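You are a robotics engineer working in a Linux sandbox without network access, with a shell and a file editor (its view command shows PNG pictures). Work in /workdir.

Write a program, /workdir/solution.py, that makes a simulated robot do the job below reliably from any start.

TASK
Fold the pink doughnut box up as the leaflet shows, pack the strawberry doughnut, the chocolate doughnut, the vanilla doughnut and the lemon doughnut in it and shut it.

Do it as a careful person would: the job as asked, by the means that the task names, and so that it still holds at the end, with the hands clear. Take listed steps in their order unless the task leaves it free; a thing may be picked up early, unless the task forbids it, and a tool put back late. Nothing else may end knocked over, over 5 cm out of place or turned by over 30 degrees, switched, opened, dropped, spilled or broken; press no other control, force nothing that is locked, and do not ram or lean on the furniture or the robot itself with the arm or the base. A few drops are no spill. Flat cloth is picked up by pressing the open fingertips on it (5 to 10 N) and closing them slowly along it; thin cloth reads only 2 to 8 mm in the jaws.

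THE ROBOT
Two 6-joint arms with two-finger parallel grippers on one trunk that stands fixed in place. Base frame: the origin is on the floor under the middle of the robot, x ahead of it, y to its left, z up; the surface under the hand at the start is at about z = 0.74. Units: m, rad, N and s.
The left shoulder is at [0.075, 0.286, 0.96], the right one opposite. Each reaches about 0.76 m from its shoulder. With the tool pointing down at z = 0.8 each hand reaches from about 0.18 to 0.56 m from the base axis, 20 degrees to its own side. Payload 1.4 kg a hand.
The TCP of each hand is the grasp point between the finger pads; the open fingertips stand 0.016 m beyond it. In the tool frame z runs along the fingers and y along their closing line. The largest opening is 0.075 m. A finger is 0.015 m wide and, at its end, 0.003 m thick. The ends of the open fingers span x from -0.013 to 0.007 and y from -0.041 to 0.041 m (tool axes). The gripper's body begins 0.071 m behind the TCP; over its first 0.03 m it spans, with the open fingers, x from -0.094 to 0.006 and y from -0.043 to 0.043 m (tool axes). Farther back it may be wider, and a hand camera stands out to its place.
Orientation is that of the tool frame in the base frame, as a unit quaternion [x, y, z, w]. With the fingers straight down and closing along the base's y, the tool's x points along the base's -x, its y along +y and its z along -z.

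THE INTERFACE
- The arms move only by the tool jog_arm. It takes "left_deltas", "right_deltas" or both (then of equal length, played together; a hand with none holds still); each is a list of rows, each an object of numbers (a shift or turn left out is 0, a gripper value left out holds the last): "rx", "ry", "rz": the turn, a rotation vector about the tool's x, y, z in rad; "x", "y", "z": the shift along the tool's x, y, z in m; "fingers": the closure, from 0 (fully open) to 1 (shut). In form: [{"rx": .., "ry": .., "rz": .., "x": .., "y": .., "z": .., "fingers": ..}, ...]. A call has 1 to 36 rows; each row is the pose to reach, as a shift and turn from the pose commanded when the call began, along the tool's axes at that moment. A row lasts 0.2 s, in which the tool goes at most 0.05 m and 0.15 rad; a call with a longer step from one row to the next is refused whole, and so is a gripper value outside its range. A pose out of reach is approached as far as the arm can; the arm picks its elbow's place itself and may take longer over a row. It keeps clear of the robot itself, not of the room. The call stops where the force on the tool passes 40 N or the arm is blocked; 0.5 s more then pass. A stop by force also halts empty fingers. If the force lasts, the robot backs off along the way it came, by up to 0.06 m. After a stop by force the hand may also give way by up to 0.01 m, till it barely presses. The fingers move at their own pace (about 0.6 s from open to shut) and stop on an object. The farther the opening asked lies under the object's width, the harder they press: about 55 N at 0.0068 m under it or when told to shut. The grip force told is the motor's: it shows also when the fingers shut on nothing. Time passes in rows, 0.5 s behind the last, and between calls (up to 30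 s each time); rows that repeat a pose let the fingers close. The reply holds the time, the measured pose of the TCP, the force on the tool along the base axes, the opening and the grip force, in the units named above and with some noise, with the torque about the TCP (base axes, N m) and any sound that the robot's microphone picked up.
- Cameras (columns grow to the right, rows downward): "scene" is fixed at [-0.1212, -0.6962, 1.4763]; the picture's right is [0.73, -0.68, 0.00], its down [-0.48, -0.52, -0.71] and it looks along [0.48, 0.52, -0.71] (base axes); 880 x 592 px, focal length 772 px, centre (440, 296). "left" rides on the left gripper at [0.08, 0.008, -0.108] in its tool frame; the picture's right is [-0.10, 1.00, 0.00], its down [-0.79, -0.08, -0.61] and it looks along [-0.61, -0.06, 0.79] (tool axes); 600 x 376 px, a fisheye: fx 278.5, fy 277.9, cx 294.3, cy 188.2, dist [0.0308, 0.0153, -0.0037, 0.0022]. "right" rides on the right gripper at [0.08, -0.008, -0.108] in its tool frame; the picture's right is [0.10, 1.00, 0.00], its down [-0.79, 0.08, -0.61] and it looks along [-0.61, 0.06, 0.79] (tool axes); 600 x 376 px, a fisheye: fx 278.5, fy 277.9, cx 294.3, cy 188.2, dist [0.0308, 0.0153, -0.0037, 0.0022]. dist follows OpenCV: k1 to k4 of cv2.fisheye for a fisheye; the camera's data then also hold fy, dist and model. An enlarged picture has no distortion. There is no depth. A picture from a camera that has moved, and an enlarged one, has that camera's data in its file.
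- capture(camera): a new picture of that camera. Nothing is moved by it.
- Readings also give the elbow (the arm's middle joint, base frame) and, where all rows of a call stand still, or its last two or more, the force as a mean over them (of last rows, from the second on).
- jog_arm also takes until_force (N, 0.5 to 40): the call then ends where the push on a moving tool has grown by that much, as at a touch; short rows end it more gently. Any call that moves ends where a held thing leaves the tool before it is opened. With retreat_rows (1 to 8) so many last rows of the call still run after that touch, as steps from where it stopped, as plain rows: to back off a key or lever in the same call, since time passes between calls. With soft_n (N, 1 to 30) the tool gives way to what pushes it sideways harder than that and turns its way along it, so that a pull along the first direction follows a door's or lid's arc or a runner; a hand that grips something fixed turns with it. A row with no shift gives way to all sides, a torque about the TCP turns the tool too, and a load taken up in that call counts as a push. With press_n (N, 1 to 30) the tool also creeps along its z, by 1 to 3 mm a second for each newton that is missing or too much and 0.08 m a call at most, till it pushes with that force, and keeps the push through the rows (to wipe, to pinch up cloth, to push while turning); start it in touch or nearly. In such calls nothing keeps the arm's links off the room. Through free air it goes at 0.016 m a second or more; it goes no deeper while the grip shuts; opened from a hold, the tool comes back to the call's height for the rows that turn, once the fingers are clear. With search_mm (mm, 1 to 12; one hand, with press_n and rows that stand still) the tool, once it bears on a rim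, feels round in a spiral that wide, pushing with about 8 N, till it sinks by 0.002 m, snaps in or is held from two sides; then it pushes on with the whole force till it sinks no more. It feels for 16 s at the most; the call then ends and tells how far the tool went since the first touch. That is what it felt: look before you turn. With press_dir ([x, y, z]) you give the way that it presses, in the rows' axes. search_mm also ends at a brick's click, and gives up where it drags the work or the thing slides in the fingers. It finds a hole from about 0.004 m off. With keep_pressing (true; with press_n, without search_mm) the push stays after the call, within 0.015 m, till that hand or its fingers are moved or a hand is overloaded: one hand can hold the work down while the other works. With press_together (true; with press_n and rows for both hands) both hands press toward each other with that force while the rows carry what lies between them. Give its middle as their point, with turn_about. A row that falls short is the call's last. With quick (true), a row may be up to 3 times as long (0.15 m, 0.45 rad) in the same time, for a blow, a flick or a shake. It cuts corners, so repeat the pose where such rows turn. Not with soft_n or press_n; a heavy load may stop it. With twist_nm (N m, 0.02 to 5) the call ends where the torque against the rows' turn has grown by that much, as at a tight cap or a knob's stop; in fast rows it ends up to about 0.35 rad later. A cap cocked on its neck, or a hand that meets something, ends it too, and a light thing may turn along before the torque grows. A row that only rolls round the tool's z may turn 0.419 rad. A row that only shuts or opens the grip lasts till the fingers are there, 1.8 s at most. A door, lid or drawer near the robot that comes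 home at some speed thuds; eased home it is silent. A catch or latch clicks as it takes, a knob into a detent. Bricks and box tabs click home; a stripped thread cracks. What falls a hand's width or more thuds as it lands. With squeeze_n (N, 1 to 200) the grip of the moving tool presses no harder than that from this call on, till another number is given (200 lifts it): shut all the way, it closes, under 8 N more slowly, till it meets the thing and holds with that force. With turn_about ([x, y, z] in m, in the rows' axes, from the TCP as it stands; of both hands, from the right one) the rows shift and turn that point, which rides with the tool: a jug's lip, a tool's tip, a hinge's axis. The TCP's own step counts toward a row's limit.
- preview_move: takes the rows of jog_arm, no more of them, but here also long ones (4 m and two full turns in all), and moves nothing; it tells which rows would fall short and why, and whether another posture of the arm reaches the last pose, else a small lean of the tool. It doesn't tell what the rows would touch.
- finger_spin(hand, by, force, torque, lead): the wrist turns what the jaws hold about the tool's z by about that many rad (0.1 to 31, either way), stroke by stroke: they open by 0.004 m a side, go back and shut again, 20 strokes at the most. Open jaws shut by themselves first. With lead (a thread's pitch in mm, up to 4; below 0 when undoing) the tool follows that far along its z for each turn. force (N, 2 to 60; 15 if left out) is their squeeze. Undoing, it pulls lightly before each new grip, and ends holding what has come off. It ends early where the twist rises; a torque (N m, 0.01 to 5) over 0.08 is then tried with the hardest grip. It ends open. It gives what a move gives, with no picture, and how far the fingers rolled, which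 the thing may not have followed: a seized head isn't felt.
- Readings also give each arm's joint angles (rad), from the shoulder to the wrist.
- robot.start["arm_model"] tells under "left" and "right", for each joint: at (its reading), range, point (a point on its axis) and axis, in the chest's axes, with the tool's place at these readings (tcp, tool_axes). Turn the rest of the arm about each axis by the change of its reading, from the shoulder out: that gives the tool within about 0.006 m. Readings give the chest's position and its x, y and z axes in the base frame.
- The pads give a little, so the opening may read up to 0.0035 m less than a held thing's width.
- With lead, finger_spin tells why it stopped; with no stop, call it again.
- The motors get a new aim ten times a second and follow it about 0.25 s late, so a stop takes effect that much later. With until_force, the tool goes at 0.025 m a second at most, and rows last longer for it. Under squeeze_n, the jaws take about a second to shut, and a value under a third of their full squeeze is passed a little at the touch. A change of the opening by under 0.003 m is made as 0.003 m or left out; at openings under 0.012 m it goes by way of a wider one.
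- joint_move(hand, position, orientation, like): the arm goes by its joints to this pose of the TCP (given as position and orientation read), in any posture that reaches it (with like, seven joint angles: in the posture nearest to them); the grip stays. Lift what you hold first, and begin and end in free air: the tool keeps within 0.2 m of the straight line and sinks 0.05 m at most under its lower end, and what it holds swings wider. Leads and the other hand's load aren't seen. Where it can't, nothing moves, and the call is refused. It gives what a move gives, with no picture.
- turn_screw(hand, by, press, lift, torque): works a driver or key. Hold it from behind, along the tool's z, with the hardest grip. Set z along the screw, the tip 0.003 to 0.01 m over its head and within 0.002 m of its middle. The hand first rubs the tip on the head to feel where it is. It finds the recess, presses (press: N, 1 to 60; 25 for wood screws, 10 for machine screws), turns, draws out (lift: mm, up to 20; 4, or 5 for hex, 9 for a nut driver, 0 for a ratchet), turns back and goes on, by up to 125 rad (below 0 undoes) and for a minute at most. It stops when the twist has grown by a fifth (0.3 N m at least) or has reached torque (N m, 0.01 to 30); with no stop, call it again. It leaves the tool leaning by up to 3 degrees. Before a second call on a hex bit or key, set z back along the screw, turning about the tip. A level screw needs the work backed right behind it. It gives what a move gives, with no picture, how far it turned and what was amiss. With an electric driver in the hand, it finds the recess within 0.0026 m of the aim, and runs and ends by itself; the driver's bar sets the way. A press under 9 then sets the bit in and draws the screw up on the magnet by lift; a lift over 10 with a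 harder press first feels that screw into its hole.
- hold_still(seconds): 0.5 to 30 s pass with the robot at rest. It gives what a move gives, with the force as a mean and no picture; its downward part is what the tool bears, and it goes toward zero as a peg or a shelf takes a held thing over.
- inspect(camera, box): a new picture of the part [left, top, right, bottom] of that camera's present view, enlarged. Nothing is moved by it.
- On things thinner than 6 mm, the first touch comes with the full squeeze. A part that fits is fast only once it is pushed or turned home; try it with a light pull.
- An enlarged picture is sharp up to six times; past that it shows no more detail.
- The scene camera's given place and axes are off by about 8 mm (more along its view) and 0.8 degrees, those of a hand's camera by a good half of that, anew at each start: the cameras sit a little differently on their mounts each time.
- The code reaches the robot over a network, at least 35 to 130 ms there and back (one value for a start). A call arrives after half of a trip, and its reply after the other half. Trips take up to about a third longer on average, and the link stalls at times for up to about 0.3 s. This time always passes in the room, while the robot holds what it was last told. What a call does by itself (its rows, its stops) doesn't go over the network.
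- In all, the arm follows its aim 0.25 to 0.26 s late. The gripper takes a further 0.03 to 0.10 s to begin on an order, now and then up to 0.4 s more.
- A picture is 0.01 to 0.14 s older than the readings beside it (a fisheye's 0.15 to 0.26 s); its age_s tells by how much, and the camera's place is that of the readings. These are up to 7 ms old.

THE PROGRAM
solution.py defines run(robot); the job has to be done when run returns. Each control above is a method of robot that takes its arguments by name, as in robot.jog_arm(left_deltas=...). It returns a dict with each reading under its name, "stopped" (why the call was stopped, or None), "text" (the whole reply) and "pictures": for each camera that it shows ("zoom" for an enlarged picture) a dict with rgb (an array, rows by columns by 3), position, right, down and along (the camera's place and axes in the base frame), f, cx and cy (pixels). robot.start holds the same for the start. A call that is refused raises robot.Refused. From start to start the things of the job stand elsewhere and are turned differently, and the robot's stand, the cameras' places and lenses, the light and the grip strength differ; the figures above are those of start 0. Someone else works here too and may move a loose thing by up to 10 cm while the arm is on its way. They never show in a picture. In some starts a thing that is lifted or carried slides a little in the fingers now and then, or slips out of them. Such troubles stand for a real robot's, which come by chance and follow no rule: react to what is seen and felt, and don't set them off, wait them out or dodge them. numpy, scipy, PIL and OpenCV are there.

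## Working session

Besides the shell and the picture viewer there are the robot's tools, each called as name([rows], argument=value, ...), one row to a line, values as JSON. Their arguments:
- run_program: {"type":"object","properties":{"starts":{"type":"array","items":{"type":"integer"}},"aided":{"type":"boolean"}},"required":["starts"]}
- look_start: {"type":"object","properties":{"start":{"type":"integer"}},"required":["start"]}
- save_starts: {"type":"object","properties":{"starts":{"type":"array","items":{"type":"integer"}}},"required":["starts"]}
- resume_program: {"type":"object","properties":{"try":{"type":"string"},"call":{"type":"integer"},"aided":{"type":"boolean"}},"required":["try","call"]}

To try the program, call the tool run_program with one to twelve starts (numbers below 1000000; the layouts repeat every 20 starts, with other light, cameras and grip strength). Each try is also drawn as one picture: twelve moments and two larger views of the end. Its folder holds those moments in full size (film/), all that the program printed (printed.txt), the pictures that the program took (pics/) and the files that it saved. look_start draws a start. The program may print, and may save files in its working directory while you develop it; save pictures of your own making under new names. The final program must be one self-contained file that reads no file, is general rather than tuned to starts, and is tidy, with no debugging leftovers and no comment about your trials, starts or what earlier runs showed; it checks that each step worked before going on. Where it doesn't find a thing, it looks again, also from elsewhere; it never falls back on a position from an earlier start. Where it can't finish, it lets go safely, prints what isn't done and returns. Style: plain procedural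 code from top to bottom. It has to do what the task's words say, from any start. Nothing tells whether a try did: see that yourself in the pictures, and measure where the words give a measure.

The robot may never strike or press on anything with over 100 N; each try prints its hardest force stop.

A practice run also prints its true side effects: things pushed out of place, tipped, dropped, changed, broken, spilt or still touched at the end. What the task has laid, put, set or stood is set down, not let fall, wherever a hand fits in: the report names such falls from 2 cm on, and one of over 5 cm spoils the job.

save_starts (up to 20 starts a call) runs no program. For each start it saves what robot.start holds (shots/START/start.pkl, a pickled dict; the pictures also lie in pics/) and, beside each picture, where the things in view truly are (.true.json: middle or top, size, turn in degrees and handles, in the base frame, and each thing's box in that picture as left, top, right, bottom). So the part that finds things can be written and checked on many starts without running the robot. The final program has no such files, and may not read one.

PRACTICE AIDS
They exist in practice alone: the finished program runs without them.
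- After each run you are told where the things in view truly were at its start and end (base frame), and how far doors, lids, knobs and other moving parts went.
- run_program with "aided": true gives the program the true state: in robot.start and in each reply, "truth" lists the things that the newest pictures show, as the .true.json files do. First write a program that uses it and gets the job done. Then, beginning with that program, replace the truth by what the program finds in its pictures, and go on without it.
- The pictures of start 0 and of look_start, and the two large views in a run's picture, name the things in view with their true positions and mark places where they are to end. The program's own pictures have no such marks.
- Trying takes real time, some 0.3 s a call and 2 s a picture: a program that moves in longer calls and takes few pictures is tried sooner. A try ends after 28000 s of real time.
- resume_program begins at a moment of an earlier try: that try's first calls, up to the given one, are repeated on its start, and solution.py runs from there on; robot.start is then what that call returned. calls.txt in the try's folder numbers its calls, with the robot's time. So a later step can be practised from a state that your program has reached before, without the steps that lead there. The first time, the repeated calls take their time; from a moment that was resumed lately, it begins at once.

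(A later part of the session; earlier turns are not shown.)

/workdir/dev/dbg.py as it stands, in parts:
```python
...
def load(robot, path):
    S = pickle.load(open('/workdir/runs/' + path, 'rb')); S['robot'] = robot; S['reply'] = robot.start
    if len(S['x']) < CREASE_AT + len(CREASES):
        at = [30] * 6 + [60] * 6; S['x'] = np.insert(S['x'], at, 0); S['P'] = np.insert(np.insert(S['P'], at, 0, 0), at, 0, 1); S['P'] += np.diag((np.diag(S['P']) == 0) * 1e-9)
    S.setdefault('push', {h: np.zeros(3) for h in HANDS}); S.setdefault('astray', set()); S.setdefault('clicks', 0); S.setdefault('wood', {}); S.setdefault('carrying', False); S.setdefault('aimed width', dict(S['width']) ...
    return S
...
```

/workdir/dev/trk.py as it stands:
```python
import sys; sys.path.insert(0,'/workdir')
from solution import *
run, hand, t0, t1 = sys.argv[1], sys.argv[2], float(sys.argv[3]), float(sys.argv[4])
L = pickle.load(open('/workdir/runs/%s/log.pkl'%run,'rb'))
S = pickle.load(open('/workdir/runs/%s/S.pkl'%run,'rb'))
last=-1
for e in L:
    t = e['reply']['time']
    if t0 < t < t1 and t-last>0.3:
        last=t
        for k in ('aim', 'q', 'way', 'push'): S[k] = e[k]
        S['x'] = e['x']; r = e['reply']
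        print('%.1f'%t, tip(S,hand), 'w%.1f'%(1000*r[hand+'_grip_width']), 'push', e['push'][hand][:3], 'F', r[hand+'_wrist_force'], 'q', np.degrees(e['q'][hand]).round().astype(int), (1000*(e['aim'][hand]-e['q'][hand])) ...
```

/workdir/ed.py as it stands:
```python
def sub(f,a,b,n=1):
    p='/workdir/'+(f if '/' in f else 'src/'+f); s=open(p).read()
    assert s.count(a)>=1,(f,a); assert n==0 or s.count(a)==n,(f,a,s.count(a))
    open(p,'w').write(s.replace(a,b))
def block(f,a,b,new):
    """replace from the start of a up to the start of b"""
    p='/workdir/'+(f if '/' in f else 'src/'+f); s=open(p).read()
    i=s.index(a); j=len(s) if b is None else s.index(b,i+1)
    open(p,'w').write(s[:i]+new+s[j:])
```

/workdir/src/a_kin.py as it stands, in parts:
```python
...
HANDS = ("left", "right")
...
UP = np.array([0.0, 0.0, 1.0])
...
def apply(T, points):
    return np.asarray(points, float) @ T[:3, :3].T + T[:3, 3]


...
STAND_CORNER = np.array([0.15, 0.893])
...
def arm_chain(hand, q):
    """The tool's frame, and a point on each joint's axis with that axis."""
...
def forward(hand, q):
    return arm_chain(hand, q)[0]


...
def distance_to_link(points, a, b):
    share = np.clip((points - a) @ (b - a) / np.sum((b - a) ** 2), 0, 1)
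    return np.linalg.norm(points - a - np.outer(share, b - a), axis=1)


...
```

View /workdir/m.png

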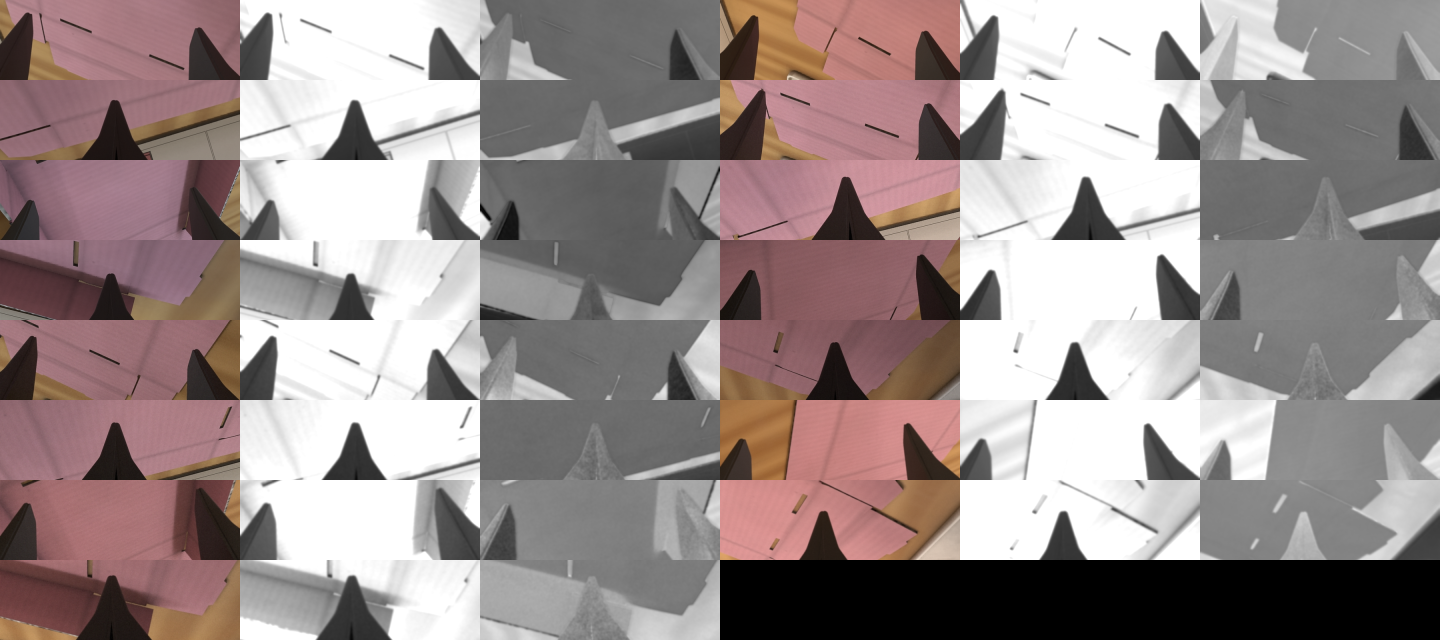

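```bash
cd /workdir; cat > a.py <<'E'
from ed import *
block('d_see.py','    bright, smooth = picture','    labels = cv2.connectedComponents(dark)','''    bright = picture["rgb"].max(axis=2)
    dark = cv2.morphologyEx(np.uint8(bright < 0.47 * np.median(bright[:280])), cv2.MORPH_OPEN, np.ones((5, 5)))
''')
E
python3 a.py; ./mk.sh dev/full.py; for r in 066_start19 066_start12 066_start8 057_start0; do python3 dev/replay.py $r 0 240 | grep "tips"; done; sed -n 50,80p src/d_sweets.py
```

```text
tips right True [-2.2  0.1  2.9  0.8  7.4  0.3]
tips right True [-2.1  0.1  3.1  1.   6.6 -0.3]
tips left True [-0.7 -5.1 -5.4  5.4  6.6  2.6]
tips left True [-0.1 -4.5 -5.4  9.   3.   0.3]
tips right True [-0.3 -0.1 -3.3  4.8 -2.2  1.6]
tips right True [-0.2  0.2 -3.4  6.3 -2.4  1.1]
tips left True [-0.1  1.3  4.1 -0.1 -2.2  0.1]
tips left True [-0.1  1.3  4.3  0.4 -2.2 -0.1]
tips right True [-2.3 -1.2  3.3  2.5  0.9 -4.4]
tips right True [-6.8  0.6 -0.7 -1.9 -3.3  3.7]
tips right True [-6.7  0.7 -0.5 -1.4 -3.8  3.5]
        score = (table - rim) * (np.minimum(a, b) > 0.55)
        if score.max() > best[0]:
            corners = TRAY_HALF * np.array([(1, 1, 0), (1, -1, 0), (-1, -1, 0), (-1, 1, 0)])
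            best = score.max(), apply(on_table(*GRID.reshape(-1, 2)[score.argmax()], yaw), corners)[:, :2]
    return best[1]


def see_doughnuts(S, camera, picture):
    """The middles of the orange rings that have a dark hole, the plainest first."""
    rgb, clear = top_view(S, camera, picture, DOUGHNUT_MIDDLE)
    orange, bright = warmth(rgb), cv2.GaussianBlur(rgb[..., 0], (0, 0), 0.8)
    wood = S["wood"].setdefault(camera, np.median(orange[clear & (orange > 0.33)]))
    radius = np.hypot(*offsets(0.04))
    ring, around = (radius > 0.012) & (radius < 0.026), (radius > 0.028) & (radius < 0.038)
    (dough, a), (ground, b) = (mean_over(np.clip(orange - wood, -0.12, 0.14), clear, shape) for shape in (ring, around))
    darkest = cv2.erode(np.where(clear, bright, 255), np.uint8(np.hypot(*offsets(0.008)) < 0.009))
    hole = 1 - darkest / (mean_over(bright, clear, ring)[0] + 1)
    score = (dough - ground) * (dough > 0.01) * (hole > 0.2) * (a > 0.65) * (b > 0.5)
    middles = []
    S["dbg2"] = (rgb, clear, dough, score.copy(), hole)  #dev
    while score.max() > 0.04:
        cell = np.unravel_index(score.argmax(), score.shape)
        distance = np.linalg.norm(GRID - GRID[cell], axis=2)
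        weight = np.maximum(score - 0.85 * score[cell], 0) * (distance < 0.015)
        middles.append(np.tensordot(weight, GRID, 2) / weight.sum())
        score[distance < 0.04] = 0
    return middles
```

run_program(starts=[8,19], aided=true)

```text
start 8: the program ran to its end; ended at 224 s after 114 calls; force stops 0; side effects: doughnut box inner is still touched; picture: runs/067_start8/film.png
truly, at the start (base frame, m): pink doughnut box middle [0.226, -0.209, 0.741], turned 170.0 degrees; strawberry doughnut middle [0.271, 0.148, 0.755], turned 176.0 degrees; pink doughnut box inside top [0.225, -0.211, 0.743], turned 170.0 degrees; chocolate doughnut middle [0.264, 0.063, 0.755], turned -114.0 degrees; vanilla doughnut middle [0.357, 0.142, 0.754], turned -44.0 degrees; lemon doughnut middle [0.35, 0.057, 0.755], turned 26.0 degrees; doughnut tray middle [0.311, 0.103, 0.745], turned -94.0 degrees; pink doughnut box left front ear middle [0.36, -0.108, 0.741], turned to -0.0 degrees (shut 90.0, open 0.0); pink doughnut box front wall middle [0.246, -0.09, 0.741], turned to -0.0 degrees (shut 90.0, open 0.0); pink doughnut box left side middle [0.34, -0.229, 0.741], turned to 0.0 degrees (shut 90.0, open 0.0); pink doughnut box wall top middle [0.251, -0.063, 0.741], turned to 0.0 degrees (shut 90.0, open 0.0); pink doughnut box inner wall middle [0.255, -0.037, 0.741], turned to 0.0 degrees (shut 90.0, open 0.0); pink doughnut box right front ear middle [0.132, -0.069, 0.741], turned to -0.0 degrees (shut 90.0, open 0.0); pink doughnut box left back ear middle [0.319, -0.347, 0.741], turned to 0.0 degrees (shut 90.0, open 0.0); pink doughnut box back wall middle [0.206, -0.328, 0.741], turned to 0.0 degrees (shut 90.0, open 0.0); doughnut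 box leaflet middle [0.58, -0.177, 0.873], turned -89.0 degrees
truly, at the end (base frame, m): pink doughnut box middle [0.354, -0.231, 0.742], turned 180.0 degrees; strawberry doughnut middle [0.271, 0.148, 0.755], turned 176.0 degrees; pink doughnut box inside top [0.354, -0.233, 0.743], turned 180.0 degrees; chocolate doughnut middle [0.264, 0.063, 0.755], turned -114.0 degrees; lemon doughnut middle [0.35, 0.057, 0.755], turned 26.0 degrees; pink doughnut box inner wall middle [0.355, -0.056, 0.741], turned to 0.0 degrees (shut 90.0, open 0.0); pink doughnut box right front ear middle [0.259, -0.108, 0.765], turned to -0.9 degrees (shut 90.0, open 0.0); pink doughnut box wall top middle [0.355, -0.083, 0.742], turned to -0.0 degrees (shut 90.0, open 0.0); pink doughnut box front wall middle [0.354, -0.11, 0.742], turned to -0.0 degrees (shut 90.0, open 0.0); doughnut tray middle [0.311, 0.103, 0.745], turned -94.0 degrees; pink doughnut box left front ear middle [0.449, -0.109, 0.765], turned to -0.9 degrees (shut 90.0, open 0.0); pink doughnut box right side middle [0.259, -0.231, 0.765], turned to 82.0 degrees (shut 90.0, open 0.0); pink doughnut box left side middle [0.448, -0.232, 0.766], turned to 84.2 degrees (shut 90.0, open 0.0); pink doughnut box lid middle [0.352, -0.467, 0.742], turned to 0.0 degrees (shut 90.0, open 0.0); pink doughnut box right back ear middle [0.258, -0.351, 0.765], turned to -0.8 degrees (shut 90.0, open 0.0); pink doughnut box left back ear middle [0.448, -0.352, 0.765], turned to -3.1 degrees (shut 90.0, open 0.0)
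truly, parts that move: pink doughnut box left front ear turns from 90 (shut) to 0 (open) degrees: -0 at the start, -14.8 to -0 on the way, -0.9 at the end; pink doughnut box front wall turns from 90 (shut) to 0 (open) degrees: -0 at the start, -0 to 0.1 on the way, -0 at the end; pink doughnut box left side turns from 90 (shut) to 0 (open) degrees: 0 at the start, 0 to 143.1 on the way, 84.2 at the end; pink doughnut box wall top turns from 90 (shut) to 0 (open) degrees: 0 at the start, 0 to 0 on the way, -0 at the end; pink doughnut box inner wall turns from 90 (shut) to 0 (open) degrees: 0 at the start, 0 to 0 on the way, 0 at the end; pink doughnut box right front ear turns from 90 (shut) to 0 (open) degrees: -0 at the start, -6.8 to -0 on the way, -0.9 at the end; pink doughnut box left back ear turns from 90 (shut) to 0 (open) degrees: 0 at the start, -15.4 to 0 on the way, -3.1 at the end; pink doughnut box back wall turns from 90 (shut) to 0 (open) degrees: 0 at the start, -0.3 to 0.4 on the way, -0 at the end
er near 0.99 far back ear 0/-3 [ 368.6 -235.7] -3.8 ([0.369, -0.23], -4.0)
91 hover near 1.00 far back ear 0/-3 [ 368.  -235.6] -3.6 ([0.369, -0.23], -4.0)
98 shut w 44.8 11.6 [23.2  1.9 -0.4] [-2.3, -0.3, 17.7] 0.2 [1.  5.6] -0
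100 turned 44 w 42.4 0.1 [19.   3.5 18.4] [-1.2, 0.3, 10.4] 0.4 [2.  5.6] -0
105 held w 42.4 0.0 [19.3  3.9 18.6] [0.2, -0.4, 11.1] 0.4 [1.  5.6] -0
110 hover near 0.99 far back ear 0/-3 [ 369.  -236.1] -3.7 ([0.369, -0.23], -4.0)
117 shut w 44.5 11.6 [22.7  2.8 -0.1] [-3.4, -1.2, 17.5] 1.2 [2.  6.1] -0
119 turned 44 w 43.3 11.7 [18.7  2.5 20.2] [0.2, 0.3, 11.4] 44.6 [2.  6.1] -0
124 held w 43.2 11.1 [18.7  2.8 20.2] [-0.1, 1.4, 10.9] 44.6 [2.  6.1] -0
129 hover near 0.99 far back ear 0/-3 [ 371.2 -235.8] -3.7 ([0.371, -0.23], -4.0)
136 shut w 42.7 13.5 [21.1  2.2  0.8] [-4.7, -0.8, 19.0] 22.6 [0.8 5.8] -0
139 turned 44 w 41.0 4.5 [15.9  1.8 18. ] [0.0, 1.3, 12.4] 67.8 [0.8 5.8] -0
144 held w 41.0 4.6 [16.8  1.9 19.3] [-0.6, 1.1, 12.0] 68.2 [0.8 5.8] -0
150 hover near 0.99 far back ear 0/-3 [ 371.5 -236.2] -3.8 ([0.372, -0.23], -4.0)
155 clamped w 2.0 60.1 [ 0.7 -1.8 22.6] [-1.7, -0.7, 0.5] 71.2 [5.5 6.2] -1
164 over 51 w 2.2 60.0 [-22.1   0.7  14.2] [-2.8, -0.1, 5.0] 138.2 [8.  5.4] -0
179 hover near 1.00 far back ear 0/-3 [ 353.2 -235.7] -0.2 ([0.354, -0.23], 0.0)
179 STEP 1 True [82.0, 84.2, -0.8, -3.1, -0.9, -0.9, 0.1, 0.0, -0.0, -0.0, '?', '?', '?', '?'] [0.8 5.7] 0
192 cal left 0 {0.075} near 1.00  [ 351.4 -236.1] -0.1 ([0.354, -0.23], 0.0)
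197 cal left 1 {0.075} near 0.99  [ 352.1 -236. ] -0.1 ([0.354, -0.23], 0.0)
200 cal left 2 {0.075, 0.0} near 0.99 far back ear 0/-3 [ 352.3 -236.2] -0.2 ([0.354, -0.23], 0.0)
TEXT ["left  can: row 6 (row 6: the arm would meet the robot's body; short by 0.013 m and 0.035 rad)"]
TEXT ["left  can: row 3 (row 3: the arm would meet the robot's body; short by 0.013 m and 0.0 rad)"]
TEXT ["left  can: row 5 (row 5: the arm would meet the robot's body; short by 0.005 m and 0.017 rad)"]
TEXT ["left  can: row 3 (row 3: the arm would meet the robot's body; short by 0.01 m and 0.0 rad)"]
TEXT ["left  can: row 6 (row 6: the arm would meet the robot's body; short by 0.008 m and 0.035 rad)"]
222 STEP 2 False [82.0, 84.2, -0.8, -3.1, -0.9, -0.9, -0.0, -0.0, 0.0, -0.0, -0.0, '?', '?', '?'] [1.7 5.2] 0
ALERTS ['138 stopped in row 6 (right hand): the held thing left the tool; the comma', '208 short', '210 short', '215 short', '217 short', '222 short']
0:ok@8/16s/cpu5 1:ok@91/181s/cpu4 2:FAILED@114/224s/cpu2

start 19: the program ran to its end; ended at 122 s after 65 calls; force stops 0; side effects: none; picture: runs/067_start19/film.png
truly, at the start (base frame, m): pink doughnut box middle [0.415, -0.319, 0.741], turned -178.0 degrees; strawberry doughnut middle [0.367, 0.072, 0.755], turned -166.0 degrees; pink doughnut box inside top [0.415, -0.321, 0.743], turned -178.0 degrees; chocolate doughnut middle [0.387, -0.011, 0.755], turned -96.0 degrees; vanilla doughnut middle [0.45, 0.092, 0.754], turned -26.0 degrees; lemon doughnut middle [0.47, 0.009, 0.755], turned 44.0 degrees; pink doughnut box right front ear middle [0.295, -0.201, 0.741], turned to -0.0 degrees (shut 90.0, open 0.0); pink doughnut box right side middle [0.299, -0.324, 0.741], turned to 0.0 degrees (shut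 90.0, open 0.0); doughnut tray middle [0.418, 0.041, 0.745], turned -76.0 degrees; pink doughnut box front wall middle [0.41, -0.198, 0.741], turned to -0.0 degrees (shut 90.0, open 0.0); pink doughnut box wall top middle [0.409, -0.171, 0.741], turned to 0.0 degrees (shut 90.0, open 0.0); pink doughnut box inner wall middle [0.408, -0.144, 0.741], turned to 0.0 degrees (shut 90.0, open 0.0); pink doughnut box right back ear middle [0.304, -0.444, 0.741], turned to 0.0 degrees (shut 90.0, open 0.0); pink doughnut box left front ear middle [0.526, -0.192, 0.741], turned to -0.0 degrees (shut 90.0, open 0.0); pink doughnut box back wall middle [0.419, -0.44, 0.741], turned to 0.0 degrees (shut 90.0, open 0.0); pink doughnut box left side middle [0.53, -0.315, 0.741], turned to 0.0 degrees (shut 90.0, open 0.0)
truly, at the end (base frame, m): pink doughnut box middle [0.365, -0.304, 0.742], turned -180.0 degrees; strawberry doughnut middle [0.367, 0.072, 0.755], turned -166.0 degrees; pink doughnut box inside top [0.365, -0.306, 0.743], turned -180.0 degrees; chocolate doughnut middle [0.387, -0.011, 0.755], turned -96.0 degrees; vanilla doughnut middle [0.45, 0.092, 0.754], turned -26.0 degrees; lemon doughnut middle [0.47, 0.009, 0.755], turned 44.0 degrees; pink doughnut box left side middle [0.481, -0.304, 0.745], turned to 7.9 degrees (shut 90.0, open 0.0); pink doughnut box left back ear middle [0.481, -0.424, 0.745], turned to 0.6 degrees (shut 90.0, open 0.0); pink doughnut box left front ear middle [0.48, -0.181, 0.745], turned to 0.1 degrees (shut 90.0, open 0.0); pink doughnut box back wall middle [0.365, -0.425, 0.742], turned to 0.0 degrees (shut 90.0, open 0.0); pink doughnut box front wall middle [0.365, -0.183, 0.742], turned to 0.5 degrees (shut 90.0, open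 0.0); pink doughnut box wall top middle [0.365, -0.156, 0.742], turned to -0.0 degrees (shut 90.0, open 0.0); doughnut box leaflet middle [0.68, -0.239, 0.873], turned -85.0 degrees; pink doughnut box right side middle [0.271, -0.304, 0.765], turned to 82.5 degrees (shut 90.0, open 0.0); pink doughnut box inner wall middle [0.365, -0.129, 0.742], turned to -0.0 degrees (shut 90.0, open 0.0); pink doughnut box right back ear middle [0.27, -0.424, 0.765], turned to -0.9 degrees (shut 90.0, open 0.0)
truly, parts that move: pink doughnut box right front ear turns from 90 (shut) to 0 (open) degrees: -0 at the start, -8.9 to -0 on the way, -0.8 at the end; pink doughnut box right side turns from 90 (shut) to 0 (open) degrees: 0 at the start, 0 to 140.3 on the way, 82.5 at the end; pink doughnut box front wall turns from 90 (shut) to 0 (open) degrees: -0 at the start, -0 to 0.5 on the way, 0.5 at the end; pink doughnut box wall top turns from 90 (shut) to 0 (open) degrees: 0 at the start, 0 to 0 on the way, -0 at the end; pink doughnut box inner wall turns from 90 (shut) to 0 (open) degrees: 0 at the start, 0 to 0 on the way, -0 at the end; pink doughnut box right back ear turns from 90 (shut) to 0 (open) degrees: 0 at the start, -9.3 to 0 on the way, -0.9 at the end; pink doughnut box left front ear turns from 90 (shut) to 0 (open) degrees: -0 at the start, -0 to 0.1 on the way, 0.1 at the end; pink doughnut box back wall turns from 90 (shut) to 0 (open) degrees: 0 at the start, 0 to 0.7 on the way, 0 at the end
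^^^^^^^^^^^^^^^^^^^^^^^^^^^^^^^^^^^^^^^^^^^^^^
  File "solution.py", line 1279, in <genexpr>
    if all(fold_side(S, name, goal) for name, goal in plan):
           ~~~~~~~~~^^^^^^^^^^^^^^^
  File "solution.py", line 1251, in fold_side
    if not raise_edge(S, name, 33):
           ~~~~~~~~~~^^^^^^^^^^^^^
  File "solution.py", line 1182, in raise_edge
    bite(S, name, most)
    ~~~~^^^^^^^^^^^^^^^
  File "solution.py", line 1153, in bite
    if not (land(S, straddle_pose(H, side, inner - 0.008, width + 0.012, 0.85 * tilt), width + 0.012)
            ~~~~^^^^^^^^^^^^^^^^^^^^^^^^^^^^^^^^^^^^^^^^^^^^^^^^^^^^^^^^^^^^^^^^^^^^^^^^^^^^^^^^^^^^^
  File "solution.py", line 1142, in land
    return (glide(S, "right", shifted(T, 0.012 * UP), width)
            ~~~~~^^^^^^^^^^^^^^^^^^^^^^^^^^^^^^^^^^^^^^^^^^^
  File "solution.py", line 910, in glide
    return follow(S, hand, between(now, T, count), width, rest=rest)
  File "solution.py", line 889, in follow
    return play(S, {hand: aims + aims[-1:] * rest}, None if width is None else {hand: width}, **options)
  File "solution.py", line 2187, in play
    return _play(S, aims, widths, **options)
  File "solution.py", line 854, in play
    reply = jog(S, steps[:36], widths, **options)
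  File "solution.py", line 843, in jog
    reply = S["robot"].jog_arm(**deltas, **options)
  File "solution.py", line 2225, in call
    return f(**k)
           ~~~~~~~~~~~~^^
Refused: row 16 steps farther than a row can; nothing moved
: width}, **options)
  File "solution.py", line 2187, in play
    return _play(S, aims, widths, **options)
  File "solution.py", line 854, in play
    reply = jog(S, steps[:36], widths, **options)
  File "solution.py", line 843, in jog
    reply = S["robot"].jog_arm(**deltas, **options)
  File "solution.py", line 2225, in call
    return f(**k)
           ~~~~~~~~~~~~^^
Refused: row 16 steps farther than a row can; nothing moved

120 STEP 1 False [82.5, 7.9, -0.9, 0.6, '?', 0.1, 0.5, -0.0, -0.0, 0.0, '?', '?', '?', '?'] [-3.2 -2.9] 0
ALERTS ['47 stopped in row 7 (right hand): the held thing left the tool; the comma', '89 short', '93 short']
0:ok@9/14s/cpu5 1:FAILED@65/122s/cpu3
```

```bash
cd /workdir; head -30 runs/067_start19/printed.txt | cut -c1-200; python3 dev/trk.py 067_start19 right 84 121 | cut -c1-150; head -14 runs/067_start8/printed.txt | cut -c1-160; python3 dev/trk.py 067_start8 left 200 223 | cut -c1-150;  python3 dev/trk.py 067_start8 right 178 190 | cut -c1-150
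```

```text
9 cal right 0 {0.075} near 1.00  [ 416.9 -317.3] 1.9 ([0.415, -0.319], 2.0)
13 cal right 3 {0.075, 0.0} near 1.00  [ 416.9 -317.3] 1.9 ([0.415, -0.319], 2.0)
13 STEP 0 True [0.0, 0.0, 0.0, 0.0, -0.0, '?', -0.0, 0.0, '?', 0.0, 0.0, 0.0, '?', '?'] [-1.9 -1.7] 0
19 hover near 0.99  [ 415.9 -317.3] 1.9 ([0.415, -0.319], 2.0)
26 shut w 44.9 12.1 [24.1 -0.5 -1.3] [-2.0, -0.2, 16.5] 0.0 [-1.9 -1.7] 0
29 turned 44 w 42.8 11.7 [20.3 -0.4 19.4] [-1.0, -0.3, 11.2] 44.2 [-1.9 -1.7] 0
33 held w 42.8 11.0 [20.4 -0.4 19.3] [-1.2, 0.6, 10.7] 44.2 [-1.9 -1.7] 0
38 hover near 1.00  [ 415.9 -317.3] 2.0 ([0.414, -0.319], 2.0)
45 shut w 43.2 11.6 [20.5 -1.1 -1. ] [-5.6, -0.1, 20.2] 22.0 [-0.9 -1.7] -0
48 turned 44 w 41.8 2.8 [15.9 -0.3 17.8] [0.6, 0.1, 11.9] 66.6 [-0.9 -1.7] -0
53 held w 41.5 2.3 [16.4 -0.6 18. ] [-0.5, 0.1, 12.6] 67.3 [-0.9 -1.7] -0
58 hover near 0.99  [ 416.9 -317. ] 2.0 ([0.415, -0.319], 2.0)
64 clamped w 2.0 56.4 [-0.7  0.5 24.3] [-1.7, -0.5, 0.6] 69.5 [ 6.1 -1. ] 0
72 over 53 w 2.0 56.6 [-30.3  -0.6  14.7] [-2.0, 0.3, 4.7] 138.9 [10.1 -0.2] -0
TEXT ["rightm can: row 13 (row 13: the arm would meet the robot's body; short by 0.002 m and 0.122 rad)"]
travel missed by [-29.4  -5.    9.2] time: 89.2
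left_position: [0.3342, 0.2454, 0.9955]
left_orientation: [0.013, 0.999, 0.02, -0.032]
left_wrist_force: [2.2, -0.6, 1.2]
left_torque: [-0.02, -0.02, 0.03]
left_grip_width: 0.0751
left_grip
TEXT ["rightm can: row 1 (row 1: the arm would meet the robot's body; short by 0.005 m and 0.052 rad)"]
travel missed by [-31.9  -5.3  64.8] time: 92.8
left_position: [0.3341, 0.2455, 0.9955]
left_orientation: [0.013, 0.999, 0.02, -0.032]
left_wrist_force: [2.4, -0.6, 0.6]
left_torque: [-0.01, 0.03, 0.05]
left_grip_width: 0.0751
left_gripp
84.1 [-90.2  -1.7  25.2] w20.4 push [0. 0. 0.] F [1.7, 0.0, -0.7] q [ 12   3 153  17  -2  78] [  6 -15   9   1  -8  -6] 
85.9 [-90.6  -1.9  86.3] w20.4 push [0. 0. 0.] F [0.1, -1.4, -1.4] q [ 12 -11 146  36  -3  78] [  6   5 -25  24  -7 -10] 
89.2 [-135.9   -4.6   76. ] w70.4 push [0. 0. 0.] F [-0.4, 1.4, 2.1] q [  1  -9 147  36  -2  11] [ -268    61    19   -26    17 -1513] 
91.0 [-137.2   -6.   131.7] w70.4 push [0. 0. 0.] F [-0.1, 0.3, -1.7] q [  0 -16 138  52  -2  11] [ 12 -21 -27  31   0   2] 
91.8 [-139.6   -5.7  132. ] w70.4 push [0. 0. 0.] F [0.5, 1.3, -0.7] q [  0 -16 138  52  -2  11] [ 11 -21 -27  22   0   1] 
92.8 [-138.4   -4.7  131.6] w70.4 push [0. 0. 0.] F [-0.2, 1.2, 1.6] q [  0 -16 138  52  -2   9] [ -251   188   174  -310     7 -1467] 
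95.0 [-137.7   -4.7  187. ] w70.4 push [0. 0. 0.] F [0.5, 0.6, -1.2] q [  0 -19 127  65  -2   8] [  4 -24 -27  38   1  10] 
95.9 [-139.5   -5.1  186.9] w70.4 push [0. 0. 0.] F [1.1, 0.2, 0.0] q [  0 -19 127  66  -2   8] [  5 -25 -28  32   2   8] 
100.1 [105.4   0.5  67.9] w70.4 push [0. 0. 0.] F [-3.8, 0.5, 0.7] q [ -7  36  93  47  -1 -83] [ -4  18 -13 -15   9 -14] 
102.3 [112.   -3.   16.7] w58.5 push [0. 0. 0.] F [-4.4, -0.2, 0.4] q [ -6  45  90  45  -2 -84] [ 13  27 -18 -16 -11 -12] 
103.7 [112.2  -2.    0.4] w58.1 push [-0. -0. -5.] F [-1.8, -1.9, 5.8] q [ -6  47  90  42  -3 -84] [  5  38   8 -13 -20 -10] 
104.9 [112.9  -1.9   0.3] w46.9 push [-0. -0. -5.] F [-4.1, -1.2, 4.3] q [ -6  48  90  43  -2 -84] [  6  42 -12  21  -1  -6] 
106.9 [114.3  -2.6  -3.8] w45.2 push [ -6.   0. -28.] F [6.5, -0.6, 25.9] q [ -6  48  90  42  -3 -84] [   5  138   74   42 -103   24] 
109.6 [110.9  -5.9  19. ] w42.2 push [ -0.5   0.  -19.2] F [0.9, 0.6, 11.9] q [ -9  30 145 -42   2 -82] [ -9  63  35 159 -38  43] 
114.2 [110.8  -5.9  19. ] w42.2 push [ -0.5   0.  -19.2] F [0.3, 0.3, 12.1] q [ -9  30 145 -42   3 -82] [ -8  62  35 160 -41  43] 
116.2 [91.9 -4.8 78.4] w61.2 push [0. 0. 0.] F [2.7, 0.3, -2.0] q [-10  12 149 -30   4 -82] [ -3 -16  11  31   4   5] 
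119.9 [105.5  -1.4  67.7] w70.0 push [0. 0. 0.] F [-5.0, -0.1, 0.4] q [ -6  36  93  47  -1 -84] [  9  23 -21  17 -10 -11] 
9 cal right 0 {0.075} near 1.00  [ 226.3 -214.6] -9.5 ([0.226, -0.209], -10.0)
14 cal right 1 {0.075} near 0.98  [ 226.2 -214.7] -9.5 ([0.226, -0.209], -10.0)
14 STEP 0 True [-0.0, 0.0, '?', 0.0, '?', -0.0, -0.0, 0.0, 0.0, 0.0, 0.0, '?', 0.0, '?'] [-0.2  5.7] 0
18 hover near 0.98  [ 225.7 -215.1] -9.5 ([0.226, -0.209], -10.0)
25 shut w 44.4 12.9 [22.2  1.  -0.5] [3.6, -0.1, 26.3] 0.1 [-0.7  6.1] 0
28 turned 44 w 43.7 14.4 [19.3  3.5 19.3] [0.0, -2.8, 20.1] 43.5 [-1.7  6.1] 0
32 held w 43.7 14.6 [19.3  3.7 19.5] [0.1, -1.3, 18.9] 43.8 [-0.7  6.1] 0
37 hover near 0.99  [ 224.1 -215.7] -9.4 ([0.224, -0.209], -9.0)
44 shut w 43.3 10.1 [16.8  2.3  0.9] [7.6, 0.6, 27.6] 23.1 [-4.1  6.7] 0
46 turned 44 w 41.4 0.1 [13.3  3.  18.3] [-0.5, -2.5, 20.6] 68.0 [-4.1  6.7] 0
51 held w 41.4 0.1 [13.4  3.5 18.8] [0.6, -2.2, 18.5] 68.2 [-4.1  6.7] 0
56 hover near 0.99  [ 220.7 -215.3] -9.0 ([0.22, -0.209], -9.0)
62 clamped w 2.2 59.6 [ 0.4 -1.1 21.3] [1.6, -0.5, 0.1] 72.2 [-5.7  7.3] 0
72 over 53 w 2.5 59.9 [-15.2  -1.2  16.3] [-0.6, 3.4, 8.7] 140.9 [2.2 6. ] -1
200.2 [ 21.7 121.3  90.6] w0.0 push [0. 0. 0.] F [-3.9, 3.9, -1.6] q [-49  42  78  38 -26 -73] [  5  27 -28  19 -21 -13] 
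206.6 [-71.9 178.7  21.3] w0.0 push [0. 0. 0.] F [0.9, -0.2, 2.2] q [-42  34 127 -16 -31  52] [  2  15  12 -19 -10  10] 
208.5 [-73.1 178.3   4.3] w0.0 push [ -0.  -0. -12.] F [-1.4, 2.2, 11.4] q [-42  38 128 -21 -32  52] [  3  67  24  18 125 -27] 
209.8 [-74.6 181.3  -0. ] w0.0 push [0. 0. 0.] F [-0.5, -0.5, 9.0] q [-42  38 128 -21 -32  52] [  59 -244   50  232  -40  -66] 
210.7 [-74.2 180.1   3. ] w0.0 push [0. 0. 0.] F [0.0, 0.8, 3.3] q [-42  38 128 -21 -32  52] [ 1  3 -1  4  7 -2] 
213.6 [-70.1 178.9  23. ] w0.0 push [0. 0. 0.] F [0.8, 1.1, 1.7] q [-42  34 127 -16 -31  52] [ -3  19  11 -21   9  11] 
215.3 [-70.  178.2   4.7] w0.0 push [ -0.   -0.  -10.2] F [0.3, 3.0, 8.7] q [-42  38 127 -20 -31  52] [ -5  64  24   5 109 -25] 
216.6 [-72.2 180.5   0.9] w0.0 push [0. 0. 0.] F [0.9, 0.5, 6.6] q [-42  38 128 -21 -31  52] [  56 -242   47  235  -39  -62] 
217.5 [-70.9 180.2   3.1] w0.0 push [0. 0. 0.] F [0.6, 1.2, 2.7] q [-42  38 128 -21 -31  52] [-1  1  1  2  6 -1] 
220.4 [-69.7 179.4  22.9] w0.0 push [0. 0. 0.] F [0.9, 0.0, 1.4] q [-42  34 127 -16 -31  52] [ -4  19   9 -20 -11   7] 
222.3 [-71.2 178.4   4. ] w0.0 push [-0.  -0.  -8.4] F [-0.2, 3.2, 8.5] q [-42  38 127 -20 -31  52] [ -5  53  16   0  79 -18] 
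178.9 [-106.7   -0.7   66.1] w69.6 push [0. 0. 0.] F [1.1, -0.8, 1.5] q [ 31   1 142  38   1  58] [ 12   8  12 -13   8 -12] 
180.6 [-110.    -1.    65.8] w69.6 push [0. 0. 0.] F [1.0, -1.0, 1.4] q [ 31   1 142  38   1  58] [ 11   8  11 -12   8 -12] 
185.3 [ -13.3 -205.4  271.4] w69.6 push [0. 0. 0.] F [-2.5, 0.5, -2.0] q [-23  14  77  85  -1  21] [ -5  14 -12   6  -5 -12] 
187.4 [ -13.2 -205.6  271.5] w69.6 push [0. 0. 0.] F [-2.7, 1.0, -1.7] q [-23  14  77  84  -1  21] [ -5  15 -12   7  -4 -11] 
188.3 [ -13.2 -205.7  271.6] w69.6 push [0. 0. 0.] F [-2.5, 2.1, -1.6] q [-23  14  77  84  -1  21] [ -4  15 -12   7  -4 -11] 
```

```bash
cd /workdir; cat > a.py <<'E'
import sys; sys.path.insert(0,'dev')
from replay import *
def marg(hand,q):
    T,j,_=arm_chain(hand,q)
    P=apply(T,[(0.08,0,-0.108),*product((-0.094,0.006),(-0.043,0.043),(-0.071,-0.1))])
    d=[distance_to_link(P,j[1],j[2]),distance_to_link(P,j[0]-0.1*UP,j[0]),np.linalg.norm(np.maximum(P[:,::2]-STAND_CORNER,0),axis=1)]
    return 'cam %s upper %.0f/%.0f foot %.0f/%.0f stand %.0f/%.0f'%(1000*P[0],*[1000*v for x in d for v in (x[0],x[1:].min())])
for run,h,ts in (('067_start8','left',(206.6,208.5,215.3,222.3)),('067_start19','right',(89.2,92.8))):
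    L=pickle.load(open('runs/%s/log.pkl'%run,'rb'))
    for t in ts:
        e=min(L,key=lambda e:abs(e['reply']['time']-t)); print(run,t,'q',marg(h,e['q'][h]),'| aim',marg(h,e['aim'][h]))
print(marg('right',np.radians([34,1,147,33,0,54])))
# closest approaches that were accepted
for run in sorted(glob.glob('runs/06*')):
    try: L=pickle.load(open(run+'/log.pkl','rb'))
    except: continue
    bad=[float(t) for t in re.findall(r"'(\d+) short'",open(run+'/printed.txt').read())]
    for h in HANDS:
        ok=[e for e in L if not e['reply']['stopped'] and all(abs(e['reply']['time']-t)>3 for t in bad)]
        def cs(e):
            P=apply(forward(h,e['aim'][h]),(0.08,0,-0.108)); return np.linalg.norm(np.maximum(P[::2]-STAND_CORNER,0))
        if ok:
            e=min(ok,key=cs)
            if cs(e)<0.06: print(run[5:],h,e['reply']['time'],marg(h,e['aim'][h]))
E
python3 a.py; grep -n "preview" dev/exp*.py | head -3
```

```text
067_start8 206.6 q cam [193.4  26.3 861.5] upper 295/328 foot 304/326 stand 43/117 | aim cam [191.1  28.3 857.7] upper 294/327 foot 302/323 stand 41/115
067_start8 208.5 q cam [191.8  29.2 840.4] upper 300/333 foot 302/326 stand 42/115 | aim cam [184.3  40.6 807.8] upper 305/331 foot 292/312 stand 34/108
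067_start8 215.3 q cam [192.4  26.6 841.2] upper 302/334 foot 304/328 stand 42/116 | aim cam [183.7  36.1 810.3] upper 307/333 foot 296/315 stand 34/108
067_start8 222.3 q cam [192.   27.2 841.3] upper 301/334 foot 304/327 stand 42/116 | aim cam [185.3  33.5 817.1] upper 305/334 foot 298/319 stand 35/109
067_start19 89.2 q cam [ 140.8 -325.   934.1] upper 71/132 foot 85/149 stand 41/59 | aim cam [ 252.2 -227.5  928.2] upper 192/136 foot 205/149 stand 108/60
067_start19 92.8 q cam [ 137.8 -320.6  990.2] upper 67/132 foot 86/152 stand 97/88 | aim cam [ 252.1 -228.   927.2] upper 192/136 foot 205/149 stand 108/60
cam [ 224.  -310.4  917. ] upper 155/130 foot 164/139 stand 78/33
060_start0 left 441.2 cam [195.3 -47.6 798. ] upper 360/337 foot 378/373 stand 45/115
060_start0 right 486.1 cam [ 199.1 -540.3  823.9] upper 245/257 foot 280/338 stand 49/92
061_start0 right 490.9 cam [ 198.8 -535.9  825.1] upper 244/258 foot 276/335 stand 49/91
062_start0 left 1124.1 cam [ 185.5 -153.2  898.1] upper 282/274 foot 470/480 stand 36/95
066_start12 left 220.5 cam [191.5  84.1 807.3] upper 279/311 foot 258/285 stand 42/115
066_start12 right 345.7 cam [195.  -91.2 882.3] upper 241/259 foot 249/272 stand 45/117
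066_start19 right 358.9 cam [ 207.2 -208.1  877. ] upper 175/220 foot 174/227 stand 57/131
066_start8 right 47.7 cam [ 206.3 -300.5  820. ] upper 193/210 foot 152/163 stand 56/37
067_start8 right 151.3 cam [ 205.2 -300.6  898. ] upper 145/143 foot 145/137 stand 55/23
dev/exp26.py:17:        try: r = robot.preview_move(left_deltas=[dict(zip(("x", "y", "z", "rx", "ry", "rz"), untwist(back @ T).tolist()))])
dev/exp30.py:12:        r = robot.preview_move(right_deltas=[dict(zip(("x", "y", "z", "rx", "ry", "rz"), untwist(back @ forward('right', v)).tolist())) for v in qs])
```

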